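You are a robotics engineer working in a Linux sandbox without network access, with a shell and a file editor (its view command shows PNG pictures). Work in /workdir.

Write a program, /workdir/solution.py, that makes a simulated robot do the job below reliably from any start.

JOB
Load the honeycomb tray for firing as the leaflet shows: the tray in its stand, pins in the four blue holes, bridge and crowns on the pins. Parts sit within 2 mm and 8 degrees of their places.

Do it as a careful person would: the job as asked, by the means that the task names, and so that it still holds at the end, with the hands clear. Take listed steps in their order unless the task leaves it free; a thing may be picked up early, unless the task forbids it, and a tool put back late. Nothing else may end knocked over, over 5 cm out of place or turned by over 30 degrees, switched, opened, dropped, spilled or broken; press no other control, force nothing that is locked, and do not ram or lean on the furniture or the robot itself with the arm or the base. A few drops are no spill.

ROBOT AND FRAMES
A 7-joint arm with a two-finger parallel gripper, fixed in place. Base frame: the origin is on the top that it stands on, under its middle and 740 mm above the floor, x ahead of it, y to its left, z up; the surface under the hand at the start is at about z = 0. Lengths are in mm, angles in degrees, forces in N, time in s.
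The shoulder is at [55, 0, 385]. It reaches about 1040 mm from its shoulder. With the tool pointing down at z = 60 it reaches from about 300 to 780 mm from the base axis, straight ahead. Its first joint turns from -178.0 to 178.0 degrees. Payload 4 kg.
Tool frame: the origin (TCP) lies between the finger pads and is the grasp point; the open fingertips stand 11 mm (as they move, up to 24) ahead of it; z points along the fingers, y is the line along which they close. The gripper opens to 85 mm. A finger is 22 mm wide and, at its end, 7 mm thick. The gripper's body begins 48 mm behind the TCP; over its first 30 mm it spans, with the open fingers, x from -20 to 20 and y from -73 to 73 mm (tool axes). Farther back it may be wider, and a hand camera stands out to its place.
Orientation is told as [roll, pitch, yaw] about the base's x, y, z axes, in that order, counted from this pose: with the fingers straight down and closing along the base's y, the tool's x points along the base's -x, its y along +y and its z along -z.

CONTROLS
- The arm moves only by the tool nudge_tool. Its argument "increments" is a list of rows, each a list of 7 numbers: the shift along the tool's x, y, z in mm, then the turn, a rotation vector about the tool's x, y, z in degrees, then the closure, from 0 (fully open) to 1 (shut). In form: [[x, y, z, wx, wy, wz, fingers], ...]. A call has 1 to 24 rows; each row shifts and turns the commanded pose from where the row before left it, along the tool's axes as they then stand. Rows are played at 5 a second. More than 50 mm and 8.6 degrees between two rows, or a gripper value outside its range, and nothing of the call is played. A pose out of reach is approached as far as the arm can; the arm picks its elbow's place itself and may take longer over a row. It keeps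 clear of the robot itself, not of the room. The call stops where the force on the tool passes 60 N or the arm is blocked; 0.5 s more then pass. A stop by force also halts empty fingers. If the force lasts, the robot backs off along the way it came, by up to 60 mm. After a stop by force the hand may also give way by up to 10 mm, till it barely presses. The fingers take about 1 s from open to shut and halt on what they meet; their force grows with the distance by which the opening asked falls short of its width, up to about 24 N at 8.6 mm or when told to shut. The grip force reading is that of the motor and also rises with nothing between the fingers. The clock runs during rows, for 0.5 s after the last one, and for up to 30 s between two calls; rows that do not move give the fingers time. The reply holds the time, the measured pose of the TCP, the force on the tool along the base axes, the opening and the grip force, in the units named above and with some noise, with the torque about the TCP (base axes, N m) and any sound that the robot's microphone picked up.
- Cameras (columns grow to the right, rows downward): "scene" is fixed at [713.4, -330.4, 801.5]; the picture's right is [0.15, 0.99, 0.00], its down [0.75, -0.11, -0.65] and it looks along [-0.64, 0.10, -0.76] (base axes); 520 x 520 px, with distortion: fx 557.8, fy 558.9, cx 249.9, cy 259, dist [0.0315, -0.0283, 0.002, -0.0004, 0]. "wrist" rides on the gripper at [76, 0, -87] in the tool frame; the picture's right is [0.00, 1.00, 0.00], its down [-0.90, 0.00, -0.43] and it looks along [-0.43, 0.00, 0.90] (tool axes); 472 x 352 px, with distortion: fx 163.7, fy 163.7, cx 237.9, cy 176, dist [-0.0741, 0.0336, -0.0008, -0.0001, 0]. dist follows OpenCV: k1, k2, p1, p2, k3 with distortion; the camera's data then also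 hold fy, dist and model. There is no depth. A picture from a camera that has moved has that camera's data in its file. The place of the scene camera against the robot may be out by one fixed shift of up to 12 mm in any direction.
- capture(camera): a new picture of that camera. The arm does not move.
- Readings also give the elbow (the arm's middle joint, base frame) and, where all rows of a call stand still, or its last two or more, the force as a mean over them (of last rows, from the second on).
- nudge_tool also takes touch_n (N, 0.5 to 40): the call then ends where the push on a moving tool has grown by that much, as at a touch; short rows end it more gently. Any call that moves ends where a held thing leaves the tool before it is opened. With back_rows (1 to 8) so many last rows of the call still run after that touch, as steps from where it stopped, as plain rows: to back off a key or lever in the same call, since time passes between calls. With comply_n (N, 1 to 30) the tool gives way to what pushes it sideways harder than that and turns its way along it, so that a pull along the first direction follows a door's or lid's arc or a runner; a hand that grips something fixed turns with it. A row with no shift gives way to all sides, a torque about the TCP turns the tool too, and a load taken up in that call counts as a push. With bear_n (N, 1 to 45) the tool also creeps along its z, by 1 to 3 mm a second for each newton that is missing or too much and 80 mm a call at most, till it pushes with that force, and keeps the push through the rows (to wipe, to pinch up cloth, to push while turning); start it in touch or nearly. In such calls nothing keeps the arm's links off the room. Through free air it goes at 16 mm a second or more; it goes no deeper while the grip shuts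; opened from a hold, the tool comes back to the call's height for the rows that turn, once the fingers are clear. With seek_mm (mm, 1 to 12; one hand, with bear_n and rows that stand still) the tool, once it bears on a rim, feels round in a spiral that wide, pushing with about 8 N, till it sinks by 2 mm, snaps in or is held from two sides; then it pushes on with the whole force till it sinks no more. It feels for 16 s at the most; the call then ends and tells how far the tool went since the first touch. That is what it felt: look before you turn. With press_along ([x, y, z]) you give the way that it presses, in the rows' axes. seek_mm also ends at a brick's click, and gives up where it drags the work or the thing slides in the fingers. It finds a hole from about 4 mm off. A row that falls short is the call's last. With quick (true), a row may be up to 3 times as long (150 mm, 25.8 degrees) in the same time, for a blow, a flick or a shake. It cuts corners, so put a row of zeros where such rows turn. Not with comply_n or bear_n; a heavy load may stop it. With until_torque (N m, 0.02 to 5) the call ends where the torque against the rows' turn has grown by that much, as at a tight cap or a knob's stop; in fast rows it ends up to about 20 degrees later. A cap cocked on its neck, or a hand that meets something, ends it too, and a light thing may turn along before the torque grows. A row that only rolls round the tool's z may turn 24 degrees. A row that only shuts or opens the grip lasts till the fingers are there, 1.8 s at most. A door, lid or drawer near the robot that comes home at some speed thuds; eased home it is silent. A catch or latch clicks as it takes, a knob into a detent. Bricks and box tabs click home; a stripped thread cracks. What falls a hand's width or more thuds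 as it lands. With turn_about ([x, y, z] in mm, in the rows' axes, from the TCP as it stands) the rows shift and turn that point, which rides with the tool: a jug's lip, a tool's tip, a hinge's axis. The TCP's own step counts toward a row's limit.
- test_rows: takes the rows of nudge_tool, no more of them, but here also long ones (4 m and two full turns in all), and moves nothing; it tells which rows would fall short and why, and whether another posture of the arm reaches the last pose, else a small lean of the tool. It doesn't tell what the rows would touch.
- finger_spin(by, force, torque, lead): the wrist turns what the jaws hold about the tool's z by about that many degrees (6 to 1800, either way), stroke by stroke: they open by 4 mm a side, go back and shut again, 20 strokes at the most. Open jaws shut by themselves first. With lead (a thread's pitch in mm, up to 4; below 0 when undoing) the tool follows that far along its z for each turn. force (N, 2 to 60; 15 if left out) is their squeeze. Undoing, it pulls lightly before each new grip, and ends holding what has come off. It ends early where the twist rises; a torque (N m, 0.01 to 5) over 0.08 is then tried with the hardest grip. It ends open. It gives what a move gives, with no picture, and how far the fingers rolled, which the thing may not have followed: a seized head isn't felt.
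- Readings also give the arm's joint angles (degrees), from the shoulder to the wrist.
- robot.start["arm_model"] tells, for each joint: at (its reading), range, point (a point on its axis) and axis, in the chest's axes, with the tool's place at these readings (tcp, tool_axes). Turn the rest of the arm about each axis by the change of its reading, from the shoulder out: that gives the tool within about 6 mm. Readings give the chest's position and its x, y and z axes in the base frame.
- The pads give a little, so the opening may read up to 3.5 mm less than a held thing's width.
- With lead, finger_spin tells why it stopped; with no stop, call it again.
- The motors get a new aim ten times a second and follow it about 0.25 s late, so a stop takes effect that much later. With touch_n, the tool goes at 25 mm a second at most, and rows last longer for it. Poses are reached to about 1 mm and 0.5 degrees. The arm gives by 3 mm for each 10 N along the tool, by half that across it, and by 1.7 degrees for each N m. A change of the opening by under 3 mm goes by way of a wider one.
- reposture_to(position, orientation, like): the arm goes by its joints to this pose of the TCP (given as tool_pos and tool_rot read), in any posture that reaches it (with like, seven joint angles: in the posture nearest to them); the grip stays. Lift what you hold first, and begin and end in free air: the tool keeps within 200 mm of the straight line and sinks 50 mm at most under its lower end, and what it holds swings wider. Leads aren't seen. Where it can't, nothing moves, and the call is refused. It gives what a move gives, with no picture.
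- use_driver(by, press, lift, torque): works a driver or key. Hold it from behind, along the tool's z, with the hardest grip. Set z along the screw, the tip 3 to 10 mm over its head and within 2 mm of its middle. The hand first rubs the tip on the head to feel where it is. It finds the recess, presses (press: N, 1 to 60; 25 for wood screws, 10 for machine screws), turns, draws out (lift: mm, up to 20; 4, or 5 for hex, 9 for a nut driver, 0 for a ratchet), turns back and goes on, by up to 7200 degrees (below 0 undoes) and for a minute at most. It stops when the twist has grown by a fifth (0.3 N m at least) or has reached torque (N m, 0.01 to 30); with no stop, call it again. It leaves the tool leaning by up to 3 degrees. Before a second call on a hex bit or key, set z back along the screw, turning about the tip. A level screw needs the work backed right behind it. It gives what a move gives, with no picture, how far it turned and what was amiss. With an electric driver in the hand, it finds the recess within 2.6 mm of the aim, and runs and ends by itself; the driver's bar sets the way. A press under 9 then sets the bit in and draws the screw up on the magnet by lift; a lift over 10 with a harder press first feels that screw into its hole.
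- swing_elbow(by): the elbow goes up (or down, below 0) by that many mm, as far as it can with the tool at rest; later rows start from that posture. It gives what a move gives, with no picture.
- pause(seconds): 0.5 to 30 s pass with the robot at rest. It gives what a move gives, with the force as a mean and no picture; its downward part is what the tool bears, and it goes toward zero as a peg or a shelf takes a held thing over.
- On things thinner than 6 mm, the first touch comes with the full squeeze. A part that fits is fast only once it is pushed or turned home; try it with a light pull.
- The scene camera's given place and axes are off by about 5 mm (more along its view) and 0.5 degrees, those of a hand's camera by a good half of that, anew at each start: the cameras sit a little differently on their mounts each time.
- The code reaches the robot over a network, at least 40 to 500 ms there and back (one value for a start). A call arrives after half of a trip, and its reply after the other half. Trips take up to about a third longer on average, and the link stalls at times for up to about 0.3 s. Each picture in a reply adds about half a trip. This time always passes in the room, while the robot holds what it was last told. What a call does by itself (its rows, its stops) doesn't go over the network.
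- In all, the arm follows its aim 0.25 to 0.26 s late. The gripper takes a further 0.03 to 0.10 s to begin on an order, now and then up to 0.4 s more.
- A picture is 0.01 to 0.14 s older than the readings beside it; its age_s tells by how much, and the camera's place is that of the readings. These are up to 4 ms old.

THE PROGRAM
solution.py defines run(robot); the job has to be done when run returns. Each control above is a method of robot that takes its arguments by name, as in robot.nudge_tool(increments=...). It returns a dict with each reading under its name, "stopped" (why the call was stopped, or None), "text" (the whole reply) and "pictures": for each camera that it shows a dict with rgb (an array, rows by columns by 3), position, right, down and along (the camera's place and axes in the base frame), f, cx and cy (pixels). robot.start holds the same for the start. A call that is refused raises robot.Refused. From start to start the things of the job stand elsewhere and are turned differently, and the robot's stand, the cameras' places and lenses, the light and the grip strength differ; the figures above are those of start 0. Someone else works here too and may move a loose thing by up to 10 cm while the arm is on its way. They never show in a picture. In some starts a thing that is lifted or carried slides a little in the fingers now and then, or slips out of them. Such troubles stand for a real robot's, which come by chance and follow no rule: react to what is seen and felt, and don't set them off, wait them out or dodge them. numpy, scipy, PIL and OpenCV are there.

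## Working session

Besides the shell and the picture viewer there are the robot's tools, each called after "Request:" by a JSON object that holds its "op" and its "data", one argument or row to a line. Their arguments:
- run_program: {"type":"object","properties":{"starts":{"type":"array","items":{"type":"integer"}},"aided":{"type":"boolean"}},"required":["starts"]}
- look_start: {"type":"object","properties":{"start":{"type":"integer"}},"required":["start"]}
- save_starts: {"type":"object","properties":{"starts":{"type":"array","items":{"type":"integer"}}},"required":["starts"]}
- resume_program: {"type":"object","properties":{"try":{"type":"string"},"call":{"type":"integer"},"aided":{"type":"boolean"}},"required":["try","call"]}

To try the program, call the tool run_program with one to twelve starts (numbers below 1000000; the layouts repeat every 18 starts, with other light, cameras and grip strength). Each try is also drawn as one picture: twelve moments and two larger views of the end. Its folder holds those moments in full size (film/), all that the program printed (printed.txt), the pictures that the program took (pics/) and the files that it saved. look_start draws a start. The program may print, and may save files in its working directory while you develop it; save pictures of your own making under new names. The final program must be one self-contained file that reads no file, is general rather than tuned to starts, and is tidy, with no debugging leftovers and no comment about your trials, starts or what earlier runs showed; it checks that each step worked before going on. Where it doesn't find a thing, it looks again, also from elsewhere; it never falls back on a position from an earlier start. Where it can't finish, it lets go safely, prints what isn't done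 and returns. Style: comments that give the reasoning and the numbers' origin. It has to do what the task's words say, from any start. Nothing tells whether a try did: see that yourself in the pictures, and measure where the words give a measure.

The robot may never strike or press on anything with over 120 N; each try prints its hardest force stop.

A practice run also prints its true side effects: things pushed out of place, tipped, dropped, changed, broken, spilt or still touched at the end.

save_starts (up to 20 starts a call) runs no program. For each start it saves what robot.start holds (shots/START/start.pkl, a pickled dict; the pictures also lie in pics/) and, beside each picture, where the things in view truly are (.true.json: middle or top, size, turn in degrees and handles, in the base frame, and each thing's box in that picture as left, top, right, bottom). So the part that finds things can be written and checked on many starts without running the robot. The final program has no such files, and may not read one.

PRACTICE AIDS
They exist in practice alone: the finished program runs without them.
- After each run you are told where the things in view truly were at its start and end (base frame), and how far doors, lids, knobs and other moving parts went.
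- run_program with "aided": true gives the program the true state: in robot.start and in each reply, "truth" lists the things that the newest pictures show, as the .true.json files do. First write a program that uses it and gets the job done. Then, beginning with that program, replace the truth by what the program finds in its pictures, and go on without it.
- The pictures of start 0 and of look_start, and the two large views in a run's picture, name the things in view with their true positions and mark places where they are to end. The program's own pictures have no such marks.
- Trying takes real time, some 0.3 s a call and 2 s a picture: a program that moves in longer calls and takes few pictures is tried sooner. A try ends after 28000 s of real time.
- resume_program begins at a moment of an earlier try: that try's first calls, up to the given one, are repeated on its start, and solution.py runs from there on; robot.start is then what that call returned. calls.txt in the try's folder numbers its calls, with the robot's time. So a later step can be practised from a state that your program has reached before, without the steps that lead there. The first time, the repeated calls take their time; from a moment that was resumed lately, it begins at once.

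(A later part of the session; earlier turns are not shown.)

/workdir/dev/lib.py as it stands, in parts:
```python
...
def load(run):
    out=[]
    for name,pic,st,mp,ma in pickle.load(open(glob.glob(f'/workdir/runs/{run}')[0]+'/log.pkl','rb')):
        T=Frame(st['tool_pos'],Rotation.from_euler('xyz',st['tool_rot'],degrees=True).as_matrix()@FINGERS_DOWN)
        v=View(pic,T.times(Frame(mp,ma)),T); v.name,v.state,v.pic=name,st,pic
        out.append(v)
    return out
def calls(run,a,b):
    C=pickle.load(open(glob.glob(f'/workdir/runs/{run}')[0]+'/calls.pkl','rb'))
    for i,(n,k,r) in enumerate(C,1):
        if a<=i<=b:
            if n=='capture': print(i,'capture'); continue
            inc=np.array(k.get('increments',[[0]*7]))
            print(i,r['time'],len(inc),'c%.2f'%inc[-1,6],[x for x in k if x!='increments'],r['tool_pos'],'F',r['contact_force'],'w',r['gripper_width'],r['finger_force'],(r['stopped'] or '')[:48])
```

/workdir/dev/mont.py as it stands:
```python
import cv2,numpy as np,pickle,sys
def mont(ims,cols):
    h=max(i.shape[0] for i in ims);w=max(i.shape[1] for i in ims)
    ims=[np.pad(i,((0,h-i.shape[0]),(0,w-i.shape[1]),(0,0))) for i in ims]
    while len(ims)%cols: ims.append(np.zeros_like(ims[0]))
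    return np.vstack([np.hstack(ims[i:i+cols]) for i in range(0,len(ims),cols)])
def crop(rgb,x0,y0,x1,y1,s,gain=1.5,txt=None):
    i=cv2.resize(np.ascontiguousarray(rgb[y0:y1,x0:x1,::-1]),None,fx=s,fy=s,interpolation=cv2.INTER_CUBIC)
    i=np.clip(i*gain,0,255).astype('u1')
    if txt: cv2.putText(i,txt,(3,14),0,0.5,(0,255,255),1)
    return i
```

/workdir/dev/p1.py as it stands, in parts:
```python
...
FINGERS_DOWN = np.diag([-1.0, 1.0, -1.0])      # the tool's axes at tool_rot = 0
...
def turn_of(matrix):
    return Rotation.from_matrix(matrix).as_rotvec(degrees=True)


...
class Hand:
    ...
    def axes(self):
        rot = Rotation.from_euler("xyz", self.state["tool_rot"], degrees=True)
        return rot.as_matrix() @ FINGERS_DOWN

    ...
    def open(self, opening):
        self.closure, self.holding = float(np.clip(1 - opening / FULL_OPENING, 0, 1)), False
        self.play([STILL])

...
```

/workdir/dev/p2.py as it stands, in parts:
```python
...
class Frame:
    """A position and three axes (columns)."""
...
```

```bash
cd /workdir; sed -n '/seated? \[-\?0/,$p' runs/014_start2/say.txt | cut -c1-200 | head -70; echo; grep -n -B6 -A6 RETRY runs/014_start9/say.txt | cut -c1-220
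```

```text
seated? [-0.34 -0.15 0.26] 0.23
pin [-85.61 34.36 32.00]
gripped 4.70 29.50 [-0.09 0.08 33.80] 0.24 [0.20 0.20 1.00]
over [0.03 0.17 2.64]
down True [0.03 -0.03 -8.46] [-0.10 -0.10 1.40] 4.70
pin [-117.52 33.88 32.00]
gripped 4.80 29.40 [-0.40 -0.16 33.80] 0.24 [-0.30 -0.50 -0.30]
over [-0.65 0.26 2.25]
down True [-0.79 -0.09 -8.15] [0.20 -0.30 0.80] 4.80
pin [-149.74 34.27 32.00]
gripped 4.70 29.40 [0.00 -0.02 33.50] -0.06 [0.60 -0.30 0.40]
over [0.70 0.05 2.54]
down True [0.60 -0.06 -8.26] [-0.30 0.20 0.30] 4.70
pin [-181.98 33.87 32.00]
gripped 4.80 29.90 [-0.25 -0.01 33.50] -0.06 [0.00 0.20 0.50]
over [-0.18 0.08 2.34]
down True [0.02 -0.72 -8.26] [-0.70 -0.40 1.70] 4.80
tooth [110.71 -25.08 18.50] -44.57 27.61 9.96
gripped 9.80 16.40 [-0.27 -0.13 21.04] 0.39 [1.00 1.60 0.80]
over [0.15 -0.07 2.22]
down True [0.35 -0.17 -6.78] [0.30 -0.20 0.70] 9.80
tooth [90.45 34.72 18.50] 52.00 9.69 8.91
gripped 8.10 25.20 [0.60 0.43 20.00] -0.64 [-0.30 0.40 0.10]
over [0.20 -0.14 2.84]
down True [0.50 -0.24 1.94] [0.10 0.00 0.30] 8.10
  ! 191 stopped in row 3: it sank and bears again, or is held from two sides the tool went since the first touch: [3.2, 0.4, -15.1]
seek [4.30 0.06 -13.36] [0.10 0.50 1.40]
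RETRY the tooth does not cover its pins [74.00 -282.10 99.20] [78.42 21.99 99.20]
pins teeth [[76.01 -259.14 18.50] 9.58]
tooth [92.54 4.65 18.50] 82.38 8.97 7.74
gripped 8.00 24.70 [-0.51 0.19 20.01] -0.64 [0.50 0.80 0.80]
over [0.09 -0.53 10.44]
down True [0.69 -1.43 3.14] [0.50 -1.00 0.70] 8.00
  ! 229 stopped in row 3: it sank and bears again, or is held from two sides the tool went since the first touch: [0.1, 0.7, -7.7]
seek [1.19 -0.92 -5.07] [1.20 -0.30 1.20]
RETRY the tooth does not cover its pins [75.50 -283.70 98.00] [76.23 22.06 98.00]
pins teeth
pins teeth
Traceback (most recent call last):
  File "solution.py", line 1047, in run
    job.run()
    ~~~~~~~^^
  File "solution.py", line 1040, in run
    self.keep_trying(self.load_tooth, holes)
    ~~~~~~~~~~~~~~~~^^^^^^^^^^^^^^^^^^^^^^^^
  File "solution.py", line 1025, in keep_trying
    return step(*arguments)
  File "solution.py", line 997, in load_tooth
    known, tooth = self.next_tooth(len(holes) == 2)
                   ~~~~~~~~~~~~~~~^^^^^^^^^^^^^^^^^
  File "solution.py", line 994, in next_tooth
    raise Trouble(f"no {'bridge' if bridge else 'crown'} was found")
<run_path>.Trouble: no crown was found


9-   pocket [[144.95 -321.62 24.70] 135.11 [0.83 1.00 -0.03 0.12]]
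10-   pocket [[145.46 -321.38 24.70] 135.27 [0.82 1.00 -0.05 0.14]]
11-seated? [-152.79 -13.39 -16.38] 174.21
12-pins [226.72 -452.25 32.00] [204.10 -429.77 32.00] [181.54 -407.39 32.00] [249.32 -475.52 32.00] teeth [[84.83 -225.97 18.50] 27.44] [[28.08 -254.63 18.50] 10.13] [[56.87 -283.21 18.50] 9.83] [[331.60 -452.76 18.50] 4
13-grasp [270 0] 9.40
14-   mount [4 1] [75.23 0.21 -89.43] [-0.18 0.03 0.01] tray [219.31 -375.38 18.71] -54.40 [-0.19 0.14 0.00]
15:RETRY the tray is no longer where it was [260.30 -419.30 96.00] [-150.33 -12.73 96.00]
16-   mount [4 2] [75.17 0.38 -89.39] [-0.15 -0.07 0.10] tray [219.30 -375.10 18.75] -54.67 [0.24 0.18 -0.00]
17-   mount [4 3] [74.68 0.19 -89.44] [-0.00 -0.04 0.14] tray [219.43 -375.07 18.67] -54.65 [0.24 -0.09 0.00]
18-   mount [4 4] [74.78 0.28 -89.37] [-0.02 -0.07 0.14] tray [219.51 -375.06 18.64] -54.64 [0.27 -0.03 0.00]
19-   mount [4 5] [74.85 0.19 -89.34] [-0.04 -0.03 0.15] tray [219.54 -375.05 18.63] -54.65 [0.14 -0.07 0.00]
20-   pocket [[144.93 -321.64 24.70] 134.99 [0.84 1.00 -0.07 0.08]]
21-   pocket [[145.18 -321.72 24.70] 135.20 [0.83 1.00 -0.09 0.09]]
--
41-pin [-85.77 34.37 32.00]
42-gripped 4.70 25.50 [0.58 0.35 33.90] 0.34 [0.00 -0.50 0.80]
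43-over [0.14 -0.19 2.63]
44-down True [-0.41 -0.33 -7.47] [-0.60 0.70 0.70] 4.70
45-pin [-181.71 34.32 32.00]
46-gripped 5.00 26.70 [0.13 0.03 34.00] 0.44 [1.30 -1.00 2.40]
47:RETRY it slipped out of the fingers [249.30 -474.90 95.10] [-181.87 34.37 95.10]
48-pins teeth [[84.70 -225.67 18.50] 27.24] [[27.98 -254.28 18.50] 10.14] [[56.50 -282.82 18.50] 9.89]
49-pins [235.84 -452.12 32.00] teeth [[84.80 -225.58 18.50] 27.71] [[56.77 -282.70 18.50] 9.90] [[27.98 -254.14 18.50] 10.12]
50-Traceback (most recent call last):
51-  File "solution.py", line 1047, in run
52-    job.run()
53-    ~~~~~~~^^
```

```bash
cd /workdir && python3 - <<'E'
exec(open('/workdir/dev/lib.py').read())
for st in (2,3,4):
    V=load(f'014_start{st}');last=None
    for v in V:
        T=[t for t in v.state['truth'] if 'stand' in t['name']]
        if T and T[0]['centre']!=last: last=T[0]['centre'];print(st,v.name,v.state['call'],last)
E
```

```text
2 find_board 4 [145.0, -322.0, 16.0]
2 pick 185 [145.0, -317.0, 16.0]
3 find_board 4 [145.0, -322.0, 16.0]
3 pick 175 [144.0, -321.0, 57.0]
3 put 177 [156.0, -326.0, 16.0]
4 far_views 4 [145.0, -322.0, 16.0]
4 pick 170 [140.0, -319.0, 16.0]
```

```bash
cd /workdir && python3 - <<'E'
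exec(open('/workdir/dev/lib.py').read())
calls('014_start2',178,186);print();calls('014_start3',168,177);print();calls('014_start4',163,171);print();calls('014_start9',146,156)
ims=[]
for st,c in ((2,183),(3,175),(4,170),(9,152)):
    V=load(f'014_start{st}');k=min(range(len(V)),key=lambda i:abs(V[i].state['call']-c))
    ims+=[crop(v.pic['rgb'],178,130,298,250,2.5,1.8,f'{st} {v.name} {v.state["call"]}') for v in V[k-2:k+2]]
cv2.imwrite('pics/m.png',mont(ims,4))
E
```

```text
178 259.0 2 c0.78 ['comply_n'] [55.6, -281.9, 53.6] F [0.4, 0.2, 0.5] w 18.2 0.2 
179 260.0 2 c0.78 ['comply_n'] [56.1, -283.5, 54.4] F [-0.3, 0.2, -0.4] w 18.2 0.0 
180 261.1 2 c0.78 ['comply_n'] [56.6, -282.2, 54.2] F [-0.1, -0.2, 0.2] w 18.2 0.0 
181 263.5 9 c0.78 ['comply_n', 'touch_n'] [56.9, -282.4, 34.2] F [0.3, 0.0, -0.5] w 18.2 0.0 
182 capture
183 264.9 1 c0.96 [] [57.1, -282.4, 34.0] F [-0.3, 0.4, 0.1] w 8.1 25.2 
184 267.2 6 c0.96 ['comply_n'] [56.1, -282.1, 95.9] F [-0.2, 0.4, 0.7] w 8.1 18.8 
185 capture
186 270.6 13 c0.96 [] [145.1, -301.4, 94.1] F [-0.4, 0.3, 0.1] w 8.1 18.2 

168 245.0 9 c0.78 ['comply_n', 'touch_n'] [55.3, -283.1, 54.1] F [-0.3, -0.5, -0.4] w 19.4 0.1 
169 246.0 2 c0.78 ['comply_n'] [56.6, -281.6, 54.5] F [0.1, -0.1, 0.3] w 19.4 0.0 
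170 247.0 2 c0.78 ['comply_n'] [56.7, -283.1, 54.3] F [0.1, 0.2, 0.7] w 19.4 0.1 
171 249.4 9 c0.78 ['comply_n', 'touch_n'] [56.7, -282.9, 34.2] F [-0.1, -0.3, -0.1] w 19.4 0.0 
172 capture
173 251.3 1 c0.96 [] [56.8, -283.0, 34.4] F [0.5, -0.2, -0.1] w 8.1 33.3 
174 253.1 6 c0.96 ['comply_n'] [57.0, -283.0, 95.7] F [1.9, -0.7, -9.6] w 8.1 33.6 
175 capture
176 256.5 13 c0.96 [] [143.4, -300.0, 95.5] F [0.8, -0.2, 0.2] w 8.1 31.3 
177 capture

163 279.5 16 c0.78 [] [58.2, -282.7, 94.7] F [-0.4, -0.1, 0.1] w 18.7 0.1 
164 282.1 9 c0.78 ['comply_n', 'touch_n'] [58.0, -283.0, 55.5] F [-0.6, -0.8, 0.2] w 18.7 0.0 
165 283.4 2 c0.78 ['comply_n'] [57.0, -282.9, 55.3] F [-0.4, -0.4, -0.3] w 18.7 0.1 
166 286.0 9 c0.78 ['comply_n', 'touch_n'] [56.7, -282.4, 34.0] F [-0.1, 0.0, 0.4] w 18.7 0.0 
167 capture
168 288.2 1 c0.96 [] [56.9, -282.7, 34.3] F [0.7, -0.2, -0.2] w 8.1 20.9 
169 290.2 6 c0.96 ['comply_n'] [56.5, -281.7, 95.5] F [-0.8, 0.2, -9.5] w 8.1 21.2 
170 capture
171 293.9 12 c0.96 [] [145.1, -300.8, 95.6] F [0.4, 0.0, -0.1] w 8.1 19.3 

146 capture
147 233.0 1 c1.00 [] [249.4, -474.9, 41.0] F [1.3, -1.0, 2.4] w 5.0 26.7 
148 234.7 5 c1.00 ['comply_n'] [249.3, -474.9, 95.1] F [0.3, 0.4, -0.4] w 0.2 18.9 
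149 235.7 1 c0.88 [] [249.3, -475.0, 94.9] F [0.0, -0.5, -0.5] w 9.8 0.1 
150 capture
151 237.4 4 c0.88 [] [195.4, -422.3, 91.8] F [0.1, -0.8, -0.7] w 9.8 0.1 
152 capture
153 240.3 10 c0.88 [] [-3.8, -265.6, 92.4] F [-0.4, 0.0, 0.4] w 9.8 0.1 
154 capture
155 243.3 9 c0.88 [] [170.4, -344.3, 92.1] F [-0.2, 0.5, -0.1] w 9.8 0.0 
156 capture
```

View /workdir/pics/m.png

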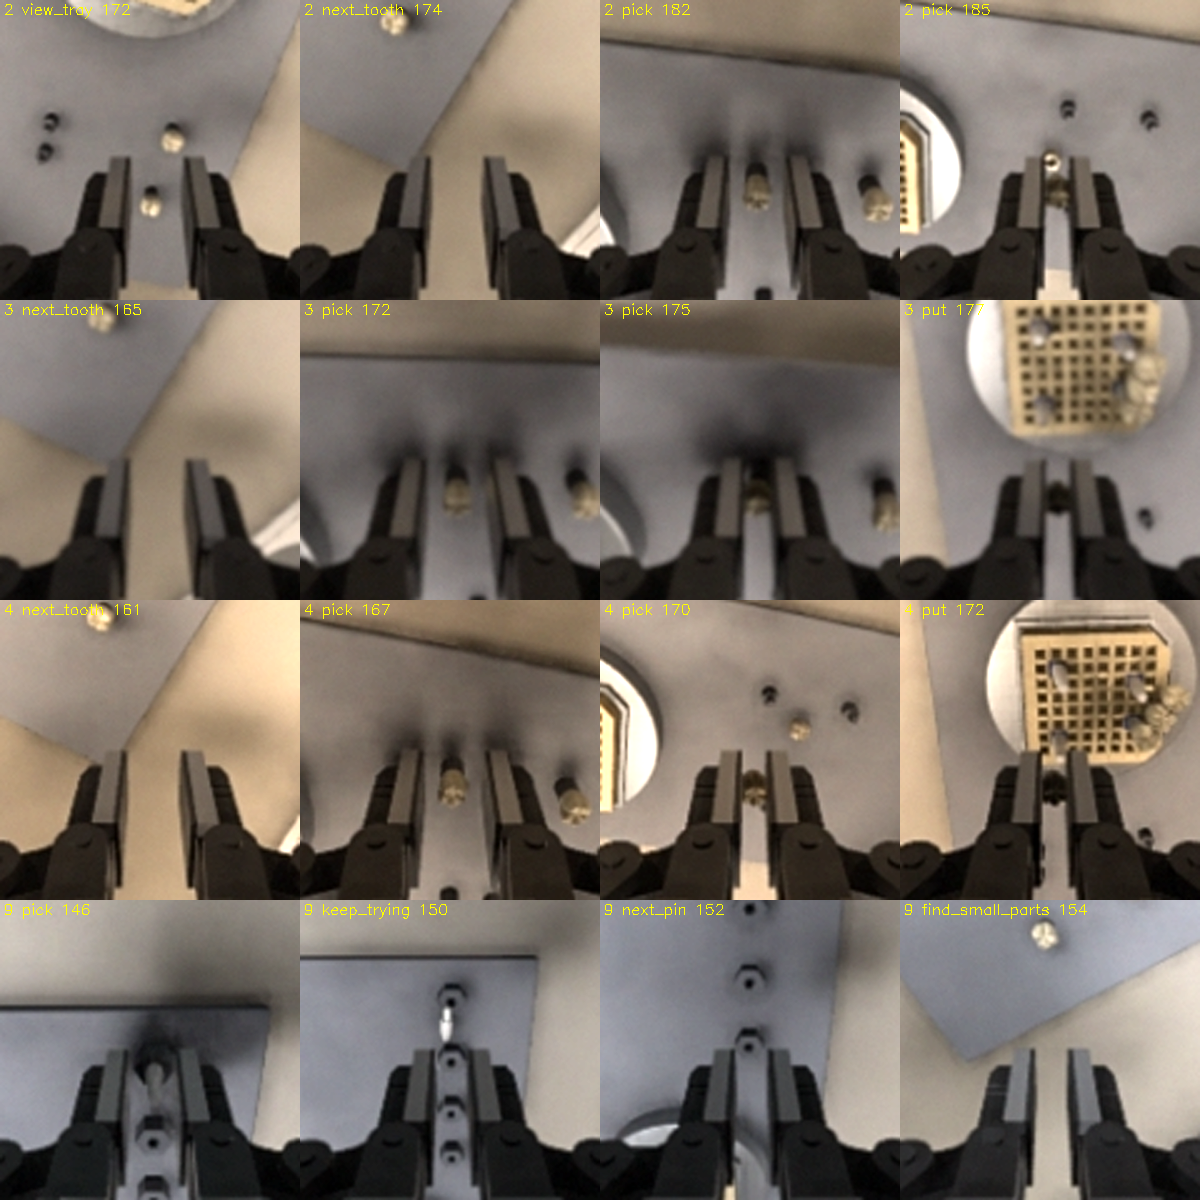

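```bash
cd /workdir && cat > dev/t_steps.py <<'E'
exec(open('/workdir/dev/lib.py').read())
R=[]
for run in sorted(glob.glob('runs/01[24]_*')):
    C=[c for c in pickle.load(open(run+'/calls.pkl','rb')) if c[0]=='nudge_tool']
    F=lambda r:Frame(r['tool_pos'],Rotation.from_euler('xyz',r['tool_rot'],degrees=True).as_matrix()@FINGERS_DOWN)
    for j,(p,c) in enumerate(zip(C,C[1:])):
        k=c[1]
        if len(k['increments'])==2 and 'comply_n' in k and 'touch_n' not in k and not np.any(k['increments'][1][:6]):
            a,b=F(p[2]),F(c[2]);row=np.array(k['increments'][0])
            first=not(len(p[1]['increments'])==2 and 'comply_n' in p[1])
            R.append([*a.axes@row[:3],*a.axes@row[3:6],*(b.pos-a.pos),*turn_of(b.axes@a.axes.T),first,'touch_n' in p[1],'comply_n' in p[1]])
R=np.array(R);print(len(R))
def st(n,m):
    r=R[m];e=r[:,6:9]-r[:,:3];w=r[:,9:12]-r[:,3:6]
    print(n,len(r),'pos err',e.std(0),'rot err',w.std(0),'along',np.mean((e[:,:2]*np.sign(r[:,:2])).sum(1)/np.maximum((r[:,:2].round()!=0).sum(1),1)).round(2))
rot=abs(R[:,3:6]).max(1)>.1;sh=abs(R[:,:3]).max(1)>.1;first=R[:,12]>0
st('first after plain',first&(R[:,14]==0));st('first after touch',first&(R[:,13]>0))
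st('shift only',~first&~rot&sh);st('rot only',~first&rot&~sh);st('both',~first&rot&sh)
m=~first&rot
e=R[m,6:9]-R[m,:3];print(np.linalg.lstsq(R[m,:6],e,rcond=None)[0].T)
print(np.histogram((R[~first,6:8]-R[~first,:2]).ravel(),np.arange(-1.5,1.6,.2))[0])
E
python3 dev/t_steps.py
```

```text
528
first after plain 135 pos err [0.38 0.36 0.25] rot err [0.18 0.17 0.09] along 0.1
first after touch 42 pos err [0.32 0.29 0.27] rot err [0.15 0.18 0.06] along 0.01
shift only 22 pos err [0.48 0.34 0.17] rot err [0.09 0.03 0.03] along 0.18
rot only 107 pos err [0.29 0.24 0.22] rot err [0.2  0.21 0.07] along 0.0
both 189 pos err [0.39 0.4  0.26] rot err [0.21 0.2  0.06] along 0.2
[[ 0.37  0.1  -0.    0.04 -0.17 -0.06]
 [-0.07  0.31 -0.    0.12  0.01  0.15]
 [ 0.04 -0.06  0.   -0.03 -0.08  0.03]]
[  0   1   3  18  18  78 105 246 104  55  45  19   4   0   0]
```

```bash
cd /workdir; ls; ls dev; wc -l dev/*.py; cat dev/build.sh; cat dev/p1.py
```

```text
dev
pics
runs
shots
solution.py
start0
base0.py
build.sh
collect.py
dbg.py
lib.py
mont.py
p0.py
p1.py
p2.py
p3.py
plot.py
t_coarse.py
t_pin.py
t_sight.py
t_small.py
t_steps.py
v0.py
x_touch.py
   40 dev/base0.py
   24 dev/collect.py
   25 dev/dbg.py
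   23 dev/lib.py
   11 dev/mont.py
    0 dev/p0.py
  190 dev/p1.py
  389 dev/p2.py
  447 dev/p3.py
   17 dev/plot.py
   22 dev/t_coarse.py
   19 dev/t_pin.py
   13 dev/t_sight.py
    6 dev/t_small.py
   21 dev/t_steps.py
   39 dev/v0.py
   41 dev/x_touch.py
 1327 total
#!/bin/bash
# build.sh [final]
cd /workdir
if [ "$1" = final ]; then cat dev/p0.py dev/p1.py dev/p2.py dev/p3.py | grep -v '#DBG' > solution.py
else cat dev/p0.py dev/p1.py dev/p2.py dev/dbg.py dev/p3.py > solution.py; fi
python3 -m py_compile solution.py && wc -l solution.py; rm -rf __pycache__
import itertools

import cv2
import numpy as np
from scipy.optimize import least_squares
from scipy.spatial.transform import Rotation

UP = np.array([0.0, 0.0, 1.0])
FINGERS_DOWN = np.diag([-1.0, 1.0, -1.0])      # the tool's axes at tool_rot = 0
STILL = [0.0] * 6
FULL_OPENING = 85.0
WRIST_BACK = 309.0      # TCP to the wrist's centre, from the arm model
WRIST_MIN = 268.0       # shoulder to wrist is 243 with the elbow at its 145 degree stop; plus margin


class Trouble(Exception):
    """A step that cannot be finished."""


class Retry(Exception):
    """A try at a step that went wrong in a way that another try may mend."""


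def turn(vector):
    return Rotation.from_rotvec(vector, degrees=True).as_matrix()


def turn_of(matrix):
    return Rotation.from_matrix(matrix).as_rotvec(degrees=True)


def heading(degrees):
    return np.array([np.cos(np.radians(degrees)), np.sin(np.radians(degrees)), 0.0])


def bearing(vector):
    return float(np.degrees(np.arctan2(vector[1], vector[0])))


def wrap(degrees, period=360.0):
    return (degrees + period / 2) % period - period / 2


def unit(vector):
    return vector / np.linalg.norm(vector)


def tilt_to(axis):
    """The shortest turn (a rotation vector) that takes the vertical to this axis."""
    normal = np.cross(UP, axis)
    size = np.linalg.norm(normal)
    return normal / max(size, 1e-9) * np.degrees(np.arctan2(size, axis[2]))


def tool_axes(yaw, lean=0.0):
    """Fingers down at this yaw, leant about the closing line toward the camera's side."""
    return turn(UP * yaw) @ turn([0, -lean, 0]) @ FINGERS_DOWN


def split_axes(axes):
    """A tool orientation as (yaw, tilt): first the yaw, then the tilt about a level axis."""
    tilt = tilt_to(-axes[:, 2])
    return bearing(-(turn(-tilt) @ axes)[:, 0]), tilt


def tip_reach(opening):
    """How far the fingertips stand ahead of the TCP: they swing on 57 mm links, 11 mm when open."""
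    return np.sqrt(57.15 ** 2 - (opening / 2 - 5.6) ** 2) - 33.0


class Hand:
    """Moves the tool to poses given in the base frame."""

    def __init__(self, robot):
        self.robot = robot
        self.state = robot.start
        self.closure, self.holding = 0.0, False
        model = robot.start["arm_model"]
        first, second = np.array(model["point"][:2]) + robot.start["chest position"]
        self.shoulder = np.array([first[0], first[1], second[2]])

    @property
    def pos(self):
        return np.array(self.state["tool_pos"], float)

    @property
    def axes(self):
        rot = Rotation.from_euler("xyz", self.state["tool_rot"], degrees=True)
        return rot.as_matrix() @ FINGERS_DOWN

    @property
    def width(self):
        return self.state["gripper_width"]

    def easy_yaw(self, pos):
        """The yaw at which the last joint is in the middle of its range: camera outward."""
        return bearing(pos - self.shoulder) + 180.0

    def twist(self, pos, axes):
        return wrap(split_axes(axes)[0] - self.easy_yaw(pos))

    def room(self, pos, axes):
        """How far the wrist is outside the sphere that the folded arm cannot enter."""
        return np.linalg.norm(pos - WRIST_BACK * axes[:, 2] - self.shoulder) - WRIST_MIN

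    def is_empty(self):
        """Fingers with nothing between them reach the opening that they are asked for."""
        return self.width < FULL_OPENING * (1 - self.closure) + 1.5

    def play(self, rows, **options):
        """Plays rows of [shift, turn] with the present closure; False if the call was stopped."""
        rows = [[float(v) for v in row] + [self.closure] for row in rows]
        for first in range(0, len(rows), 24):
            self.state = self.robot.nudge_tool(increments=rows[first:first + 24], **options)
            stopped = self.state["stopped"] or ""
            if "left the tool" in stopped or self.holding and self.is_empty():
                self.holding = False
                raise Retry("it slipped out of the fingers")
            if stopped:
                return False
        return True

    def rows_to(self, poses, step):
        """Rows through the poses. Yaw and tilt change separately, and the yaw goes the way
        round that the last joint allows."""
        rows, pos, axes = [], self.pos, self.axes
        for goal, goal_axes in poses:
            start, (yaw, tilt), tilt_end = pos, split_axes(axes), split_axes(goal_axes)[1]
            swing = (self.twist(goal, goal_axes) - self.twist(pos, axes)
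                     + wrap(self.easy_yaw(goal) - self.easy_yaw(pos)))
            count = int(max(np.linalg.norm(goal - start) / step,
                            np.hypot(swing, np.linalg.norm(tilt_end - tilt)) / 7.5)) + 1
            for share in np.arange(1, count + 1) / count:
                new_pos = start + share * (goal - start)
                new_axes = turn(tilt + share * (tilt_end - tilt)) @ tool_axes(yaw + share * swing)
                rows.append([*axes.T @ (new_pos - pos), *turn_of(axes.T @ new_axes)])
                pos, axes = new_pos, new_axes
        return rows

    def move(self, *poses, step=30.0):
        """Free travel; the last, still row lets the arm settle before it is read."""
        if not self.play(self.rows_to(poses, step) + [STILL]):
            raise Retry(f"the arm was stopped on its way ({self.state['stopped']})")

    def shift(self, vector, step, **options):
        """A short straight move in whole millimetres, the arm's own steps. Told to give way only
        at 30 N, the arm keeps its line to 0.3 mm instead of 1 mm."""
        vector = np.round(vector)
        count = int(np.linalg.norm(vector) / step) + 1
        return self.play([[*self.axes.T @ vector / count, 0, 0, 0]] * count, comply_n=30, **options)

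    def lower(self, height, step=1.5):
        """Down to this height of the TCP; True if it touched something first. 4 N is well above
        the force reading's noise, and at 1.5 mm a row the late stop adds about 6 N."""
        return not self.shift(UP * (height - self.pos[2]), step, touch_n=4)

    def rise(self, height):
        if self.pos[2] < height - 1:
            self.shift(UP * (height - self.pos[2]), 12.0)

    def settle(self, point, target, axes, within):
        """Brings a point that rides with the tool over the target. The arm moves in whole
        millimetres and half degrees; half degrees, on the lever from the TCP to the point,
        make up the fractions."""
        for _ in range(6):
            pos, now = self.pos, self.axes
            askew = turn_of(axes @ now.T)
            if np.linalg.norm((target - pos - now @ point)[:2]) < within and abs(askew).max() < 0.9:
                return
            options = []
            for extra in itertools.product((-0.5, 0, 0.5), (-0.5, 0, 0.5), (0,)):
                rotation = np.round(2 * askew) / 2 + extra
                rest = (target - pos - turn(rotation) @ now @ point) * [1, 1, 0]
                cost = np.linalg.norm(rest - np.round(rest)) + 0.2 * np.linalg.norm(rotation - askew)
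                options.append((cost, [*now.T @ np.round(rest), *now.T @ rotation]))
            row = min(options)[1]
            if not np.any(row):
                return
            self.play([row, STILL], comply_n=30)

    def open(self, opening):
        self.closure, self.holding = float(np.clip(1 - opening / FULL_OPENING, 0, 1)), False
        self.play([STILL])

    def take(self, width, squeeze):
        """Closes on a thing of this width, asking for so many millimetres less."""
        self.open(width - squeeze)
        if self.is_empty() or abs(self.width - width) > 2.0:
            raise Retry(f"the fingers closed to {self.width} mm instead of {width} mm")
        self.holding = True
```

```bash
cd /workdir; cat dev/p2.py
```

```text
# ---------------------------------------------------------------- the things, in mm
# Sizes are the parts' own, measured in close pictures of them and of the leaflet.

BOARD_HALF = (200.0, 75.0)
BOARD_TOP = 6.0
STAND_RADIUS = 46.0
POCKET_HALF, POCKET_CUT = 28.7, 7.2     # the stand's pocket; two corners on its +y side are cut
POCKET_MID = 24.7                       # height of the middle of the pocket's wall
POCKET_FLOOR = 22.0
TRAY_HALF, TRAY_CUT, TRAY_THICK = 28.0, 7.0, 13.0
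PITCH = 6.0
HOLES = np.array([[x, y, 0.0] for y in np.arange(-21, 22, PITCH) for x in np.arange(-21, 22, PITCH)])
# The leaflet puts the bridge on the close pair by the cut corners, a crown on each of the others.
BLUE_HOLES = np.array([[9.0, 15, 0], [-9, 15, 0], [15, -15, 0], [-15, -15, 0]])
PIN_WIDTH, PIN_LENGTH, PIN_FOOT = 4.8, 25.0, 7.5    # the narrow foot goes into a hole
PIN_TOP = 32.0          # of a pin in its holder
PIN_STANDS = PIN_LENGTH - PIN_FOOT                  # above the tray
TOOTH_WIDTH, TOOTH_HIGH = 9.6, 9.0                  # a "tooth" is a crown or the bridge
TOOTH_RIM = 14.0        # lower edge of a tooth on its posts
TOOTH_SINKS = 6.0       # how far a pin reaches up into a tooth


# ---------------------------------------------------------------- pictures

class Frame:
    """A position and three axes (columns)."""

    def __init__(self, pos, axes):
        self.pos, self.axes = np.array(pos, float), axes

    @classmethod
    def level(cls, pos, yaw=0.0):
        return cls(pos, turn(UP * yaw))

    @property
    def yaw(self):
        return bearing(self.axes[:, 0])

    def outer(self, points):
        return self.pos + np.asarray(points) @ self.axes.T

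    def inner(self, points):
        return (np.asarray(points) - self.pos) @ self.axes

    def times(self, other):
        return Frame(self.outer(other.pos), self.axes @ other.axes)

    def inverse(self):
        return Frame(-self.pos @ self.axes, self.axes.T)

    def moved(self, shift=(0, 0, 0), rotation=(0, 0, 0)):
        """Shifted and turned along its own axes."""
        return Frame(self.outer(shift), self.axes @ turn(rotation))


def camera_of(picture):
    axes = np.column_stack([picture["right"], picture["down"], picture["along"]])
    return Frame(picture["position"], Rotation.from_matrix(axes).as_matrix())


def grid(half, step):
    """Points of a plane, row by row, round its origin; half is a number or (x, y)."""
    xs, ys = (np.arange(-h + step / 2, h, step) for h in np.broadcast_to(half, 2))
    x, y = np.meshgrid(xs, ys)
    return np.dstack([x, y, np.zeros_like(x)])


class View:
    """A picture, its lens and its camera's place."""

    def __init__(self, picture, camera=None, tool=None):
        self.rgb = picture["rgb"].astype(np.float32)
        self.camera, self.tool = camera or camera_of(picture), tool
        self.focal = np.array([picture["f"], picture.get("fy", picture["f"])])
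        self.centre = np.array([picture["cx"], picture["cy"]])
        self.dist = picture.get("dist", np.zeros(5))

    def pixels(self, points, camera=None):
        local = (camera or self.camera).inner(points)
        depth = np.maximum(local[..., 2], 1.0)
        x, y = local[..., 0] / depth, local[..., 1] / depth
        k1, k2, p1, p2, k3 = self.dist
        r = np.minimum(x * x + y * y, 5.0)          # the lens polynomial holds only in the picture
        gain = 1 + r * (k1 + r * (k2 + r * k3))
        bent = [x * gain + 2 * p1 * x * y + p2 * (r + 2 * x * x),
                y * gain + p1 * (r + 2 * y * y) + 2 * p2 * x * y]
        return np.stack(bent, -1) * self.focal + self.centre

    def colours(self, points):
        at = self.pixels(points).astype(np.float32)
        return np.maximum(cv2.remap(self.rgb, at[..., 0], at[..., 1], cv2.INTER_CUBIC), 0)

    def plan(self, frame, half, step):
        """The picture laid flat on the frame's xy plane, to scale."""
        return self.colours(frame.outer(grid(half, step)))


def blur(image, sigma):
    return cv2.GaussianBlur(image.astype(np.float32), (0, 0), sigma)


def light(rgb):
    """Brightness as a logarithm, so that differences do not depend on the exposure."""
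    return np.log(rgb.mean(-1) + 8)


def warmth(rgb):
    """Yellow against blue, as a logarithm: a colour cast only adds a constant."""
    return np.log(rgb[..., :2].mean(-1) + 8) - np.log(rgb[..., 2] + 8)


def peak(score):
    return np.unravel_index(np.argmax(score), score.shape)


def correlate(image, pattern, least):
    """Normalised correlation that fades where the image varies by less than 'least'."""
    pattern = (pattern - pattern.mean()) / pattern.std() / pattern.size
    flat = np.full_like(pattern, 1 / pattern.size)
    match, mean, square = (cv2.matchTemplate(a, b, cv2.TM_CCORR)
                           for a, b in ((image, pattern), (image, flat), (image * image, flat)))
    return match / np.sqrt(np.maximum(square - mean * mean, 0) + least ** 2)


def find_board(view, around, half, yaws, step):
    """The board is a rectangle bluer than the table along all four of its edges.
    Gives its frame and the share of its outline that shows this."""
    best = (-np.inf, None)
    along, across = (round(h / step) for h in BOARD_HALF)
    gap = max(1, round(3 / step))
    for yaw in yaws:
        frame = Frame.level([*around[:2], BOARD_TOP], yaw)
        warm = blur(warmth(view.plan(frame, half, step)), 0.7 * gap)
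        # 0.1 is about half the step in warmth from board to table; tanh keeps stronger edges,
        # of other things, from counting for more
        rise_x = np.tanh((np.roll(warm, -gap, 1) - np.roll(warm, gap, 1)) / 0.1)
        rise_y = np.tanh((np.roll(warm, -gap, 0) - np.roll(warm, gap, 0)) / 0.1)
        ends, sides = cv2.blur(rise_x, (1, 2 * across + 1)), cv2.blur(rise_y, (2 * along + 1, 1))
        score = (np.roll(ends, -along, 1) - np.roll(ends, along, 1)
                 + np.roll(sides, -across, 0) - np.roll(sides, across, 0)) / 4
        score[:across] = score[-across:] = score[:, :along] = score[:, -along:] = -1
        at = peak(score)
        if score[at] > best[0]:
            best = (score[at], frame.moved(grid(half, step)[at]))
    return best[1], best[0]


def find_leaflet(view, board):
    """The leaflet's foot is the nearest long straight edge beyond which the table turns paper
    white. Gives a frame on that edge whose y points away from the board, or None."""
    found, half, step = [], (160.0, 330.0), 2.0
    for yaw in board.yaw + np.r_[np.arange(-30, 31, 1.5), np.arange(150, 211, 1.5)]:
        frame = Frame.level([*board.pos[:2], 0], yaw)
        rgb = view.plan(frame, half, step)
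        blue = np.log(rgb[..., 2] + 8)
        rise = np.clip((blue[3:] - blue[:-3]) / 0.15, -1, 1) * (rgb[:-3].mean(-1) > 35)
        score, ys = rise.mean(1), grid(half, step)[1:-2, 0, 1]
        score[ys < BOARD_HALF[1] + 15] = 0
        found += [(score[i], ys[i], frame) for i in np.flatnonzero(score > 0.45)]
    if not found:
        return None
    top = max(score for score, _, _ in found)
    nearest = min(y for score, y, _ in found if score > 0.75 * top)
    _, y, frame = max((f for f in found if f[1] < nearest + 8), key=lambda f: f[0])
    return frame.moved([0, y, 0])


def spot_tray(view, around, half, allowed):
    """The tray in a picture from afar, where only its rim and blue holes show: the best fit of
    its pattern, in brightness and warmth, among the allowed places, and how good it is (to 1)."""
    fine, step, inner = 0.25, 2.0, TRAY_HALF - 1
    x, y, _ = np.moveaxis(grid(inner, fine), -1, 0)
    hole = (abs(x % PITCH - 3) < 1.85) & (abs(y % PITCH - 3) < 1.85) & (abs(x) < 24) & (abs(y) < 24)
    blue = np.any([(abs(x - bx) < 3) & (abs(y - by) < 3) for bx, by, _ in BLUE_HOLES], 0)
    size, best = round(2 * inner / step), (-np.inf, None)
    bright, warm = (cv2.resize(blur(layer, 2 / fine), (size, size), interpolation=cv2.INTER_AREA)
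                    for layer in (1.0 - (hole | blue), 1.0 - blue))
    for yaw in range(0, 360, 10):
        frame = Frame.level([*around[:2], TRAY_THICK + 3], yaw)
        rgb, middles = view.plan(frame, half, step), frame.outer(grid(half - inner + step / 2, step))
        score = (correlate(blur(np.log(rgb[..., 0] + 8), 0.7), bright, 0.04)
                 + correlate(blur(warmth(rgb), 0.7), warm, 0.02)) / 2 * allowed(middles)
        at = peak(score)
        if score[at] > best[0]:
            best = (score[at], middles[at])
    return best[1], best[0]


def see_holes(view, tray):
    """The holes that show, and their pixels. Each hole's offset is the phase of the darkness
    in its cell; darkness is clipped so that lit and unlit hole walls count alike."""
    step, cell = 0.25, 24
    red = view.plan(tray, 27.0, step)[..., 0]
    top = blur(cv2.dilate(red, np.ones((cell + 1, cell + 1))), 10)
    dark = np.clip(1 - red / (top + 1), 0.1, 0.5)[12:-12, 12:-12]
    cells = dark.reshape(8, cell, 8, cell).transpose(0, 2, 1, 3).reshape(64, cell, cell)
    wave = np.exp(2j * np.pi * np.arange(-3 + step / 2, 3, step) / PITCH) / cell
    phases = np.column_stack([cells.mean(1) @ wave, cells.mean(2) @ wave])
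    shows = abs(phases).min(1) > 0.02
    offsets = np.column_stack([np.angle(phases) * PITCH / (2 * np.pi), np.zeros(64)])
    return HOLES[shows], view.pixels(tray.outer((HOLES + offsets)[shows]))


def fit_pose(view, frame, points, pixels):
    """The frame, moved so that these of its points fall on these pixels, and the median miss."""
    fit = least_squares(lambda x: (view.pixels(frame.moved(x[:3], x[3:]).outer(points)) - pixels).ravel(),
                        np.zeros(6), loss="soft_l1", f_scale=0.3, max_nfev=40)
    return frame.moved(fit.x[:3], fit.x[3:]), np.median(abs(fit.fun))


class Sighting:
    """The tray's full pose from one close picture and a guess good to 2 mm, with the holes that
    gave it. A good fit misses them by about 0.15 px."""

    def __init__(self, view, tray):
        self.view, self.tray, self.miss = view, tray, np.inf
        for _ in range(4):
            self.holes, self.pixels = see_holes(view, self.tray)
            if len(self.holes) < 30:
                self.miss = np.inf
                break
            self.tray, self.miss = fit_pose(view, self.tray, self.holes, self.pixels)
        self.good = self.miss < 0.4


def spots(level, step, radius, least):
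    """The cells where the level peaks and tops all of a ring round it by 'least', best first."""
    size = round(radius / step)
    ring = cv2.circle(np.zeros((2 * size + 1,) * 2, np.uint8), (size, size), size, 1)
    lead = level - cv2.dilate(level, ring)
    cells = np.argwhere((lead > least) & (level == cv2.dilate(level, np.ones((size + 1,) * 2))))
    return sorted(map(tuple, cells), key=lambda cell: -lead[cell])


def sight_tray(view, plane, half):
    """The tray near this frame, at any yaw and tilt, or None. Its blue holes are cool spots in
    warm surroundings, and their trapezium fits only one way round."""
    step, model = 0.5, np.column_stack([BLUE_HOLES[:, :2], np.ones(4)])
    cool = -blur(warmth(view.plan(plane, half, step)), 1.5 / step)
    marks = [grid(half, step)[cell] for cell in spots(cool, step, 7.5, 0.08)[:6]]
    sightings = []
    for four in map(np.array, itertools.permutations(marks, 4)):
        affine = np.linalg.lstsq(model, four, rcond=None)[0]
        left, scales, right = np.linalg.svd(affine[:2, :2])
        if (abs(model @ affine - four).max() > 1.5 or np.linalg.det(affine[:2, :2]) < 0
                or scales[0] > 1.5 or scales[1] < 0.55):
            continue
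        flat = plane.moved(affine[2], UP * bearing((left @ right)[0]))
        # a flat thing tilted toward or away from the camera looks much alike: try both
        for tilt in (0, 25, -25):
            guess = flat.moved(rotation=tilt * np.array([*left[:, 0], 0]))
            guess = fit_pose(view, guess, BLUE_HOLES, view.pixels(plane.outer(four)))[0]
            sightings.append(Sighting(view, guess))
    return min((s for s in sightings if s.good), key=lambda s: s.miss, default=None)


def pocket_outline():
    """Points along the pocket's walls, clear of the corners, and the outward normal at each."""
    h, c = POCKET_HALF, POCKET_HALF - POCKET_CUT
    corners = np.array([[-h, -h, 0], [h, -h, 0], [h, c, 0], [c, h, 0], [-c, h, 0], [-h, c, 0]])
    points, normals = [], []
    for start, end in zip(corners, np.roll(corners, -1, 0)):
        way, length = unit(end - start), np.linalg.norm(end - start)
        for distance in np.linspace(2.5, length - 2.5, max(6, int(length / 2.5))):
            points.append(start + way * distance)
            normals.append(np.cross(way, UP))
    return np.array(points), np.array(normals)


def fit_pocket(view, guess):
    """Seen from above its middle, the pocket's walls are thin dark lines. Gives the pocket's
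    level frame, +y toward the cut corners, or None."""
    points, normals = pocket_outline()
    step, half, best = 0.5, 44.0, (-np.inf, None)
    pattern = np.zeros((128, 128), np.float32)
    for column, row, _ in np.round((points + 32) / step - 0.5).astype(int):
        pattern[row, column] = 1
    pattern = blur(pattern, 1.5)
    for yaw in (quarter + small for quarter in (0, 90, 180, 270) for small in (-3, 0, 3)):
        frame = guess.moved(rotation=UP * yaw)
        image = light(view.plan(frame, half, step))
        lines = cv2.morphologyEx(image, cv2.MORPH_BLACKHAT, np.ones((9, 9)))
        score = cv2.matchTemplate(np.minimum(lines, 0.25), pattern, cv2.TM_CCOEFF_NORMED)
        row, col = peak(score)
        if score[row, col] > best[0]:
            best = (score[row, col], frame.moved([col * step + 32 - half, row * step + 32 - half, 0]))
    pocket, across = best[1], np.arange(-3.0, 3.01, 0.1)
    for _ in range(3):
        profiles = blur(light(view.colours(pocket.outer(
            points[:, None] + normals[:, None] * across[:, None]))), (0.01))
        profiles = cv2.blur(profiles, (5, 1))
        depth = np.minimum(profiles[:, :-24], profiles[:, 24:]) - profiles[:, 12:-12]
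        offset, strength = across[12:-12][depth.argmax(1)], depth.max(1)
        use = strength > 0.06
        if use.sum() < 0.45 * len(points):
            return None
        # unknowns: shift, turn (radians) and the walls' common offset, which takes up depth errors
        design = np.column_stack([normals[:, :2], np.cross(points, normals)[:, 2], np.ones(len(points))])
        x = least_squares(lambda x: (design @ x - offset)[use], np.zeros(4), loss="cauchy", f_scale=0.2).x
        pocket = pocket.moved([x[0], x[1], 0], UP * np.degrees(x[2]))
    pocket.info = (best[0], use.mean(), x[3], np.median(abs(design @ x - offset)[use]))  #DBG
    return pocket if np.median(abs(design @ x - offset)[use]) < 0.3 else None


def calibrate(nominal, groups):
    """Fits the hand camera's mount to groups of sightings in which the tray lay still. Gives the
    mount, the tray's last pose, and whether all agree. Errors are scaled by what is usual: 0.5 px for a hole, 0.17 mm for a reading
    of the tool, and for the mount 0.3 degrees, 2.5 mm sideways and 4 mm along its view."""
    sightings = [(number, s) for number, group in enumerate(groups) for s in group]
    first_jitter = 6 + 6 * len(groups)

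    def unpack(x):
        frames = [nominal] + [group[-1].tray for group in groups]
        return [frame.moved(d[:3], d[3:]) for frame, d in zip(frames, x[:first_jitter].reshape(-1, 6))]

    def errors(x):
        mount, *trays = unpack(x)
        parts = [x[:3] / [2.5, 2.5, 4.0], x[3:6] / 0.3, x[first_jitter:] / 0.17]
        for (number, s), jitter in zip(sightings, x[first_jitter:].reshape(-1, 3)):
            camera = Frame(s.view.tool.pos + jitter, s.view.tool.axes).times(mount)
            parts.append((s.view.pixels(trays[number].outer(s.holes), camera) - s.pixels).ravel() / 0.5)
        return np.concatenate(parts)

    fit = least_squares(errors, np.zeros(first_jitter + 3 * len(sightings)), method="lm")
    mount, *trays = unpack(fit.x)
    last = fit.fun[-sightings[-1][1].pixels.size:]
    agrees = np.abs(fit.x[first_jitter:]).max() < 0.8 and np.median(abs(last)) < 1.0
    return mount, trays[-1], agrees


def weighted_middle(weight, points):
    return np.tensordot(weight, points, 2) / weight.sum()


def find_pins(view, frame, half):
    """The tops of upright pins in the frame's plane. In blue light such a top is a small spot,
    brighter than the holder or the yellow tray 4.5 mm round it."""
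    step, tops = 0.25, []
    points, blue = frame.outer(grid(half, step)), view.plan(frame, half, step)[..., 2]
    for row, col in spots(blur(np.log(blue + 8), 0.7 / step), step, 4.5, 0.2):
        near = np.s_[max(row - 12, 0):row + 13, max(col - 12, 0):col + 13]
        top = weighted_middle(np.maximum(blue[near] - 0.75 * blue[near].max(), 0), points[near])
        if all(np.linalg.norm(top - other) > 8 for other in tops):      # else a glint on its side
            tops.append(top)
    return tops


class Tooth:
    """A crown or the bridge: its frame (x along the bridge), and its outline's size."""

    def __init__(self, frame, length, width):
        self.frame, self.length, self.width = frame, length, width
        self.is_bridge = length > 18


def find_teeth(view, frame, half):
    """Porcelain is warm against the blue-grey board. Gives the crowns and bridges whose middles
    lie in the frame's plane."""
    step, teeth = 0.25, []
    points, rgb = grid(half, step), view.plan(frame, half, step)
    # Yellow minus blue after balancing on the board: linear, so blur does not shift the outline.
    balanced = rgb / np.median(rgb.reshape(-1, 3), 0)
    warm = blur(balanced[..., :2].mean(-1) - balanced[..., 2], 0.5 / step)
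    count, labels, stats, _ = cv2.connectedComponentsWithStats((warm > 0.15).astype(np.uint8))
    for label in range(1, count):
        left, top, wide, high, area = stats[label]
        whole = left > 0 and top > 0 and left + wide < warm.shape[1] and top + high < warm.shape[0]
        if not (whole and 45 < area * step ** 2 < 520):
            continue
        inside = labels == label
        weight = np.clip(warm / np.percentile(warm[inside], 75), 0.3, 0.6) - 0.3
        weight *= cv2.dilate(inside.astype(np.uint8), np.ones((5, 5)))
        middle = weighted_middle(weight, points)
        spread = (points - middle)[..., :2]
        sizes, ways = np.linalg.eigh(weighted_middle(weight, spread[..., None] * spread[..., None, :]))
        width, length = np.sqrt(13 * sizes)              # 12 for a rectangle, 16 for an ellipse
        yaw = wrap(bearing(ways[:, 1]), 180.0)
        teeth.append(Tooth(frame.moved(middle, UP * yaw), length, width))
    return teeth


def covered(view, tray, hole):
    """Whether a tooth hides the pin in this hole. Porcelain is about 0.05 less warm than the
    tray; a bare pin or a blue hole is 0.2 less."""
    plain = np.median(warmth(view.plan(tray, 24.0, 0.5)))
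    over = warmth(view.plan(tray.moved(hole + UP * PIN_STANDS), (3.0, 3.5), 0.5))
    return np.percentile(over, 15) > plain - 0.12
```

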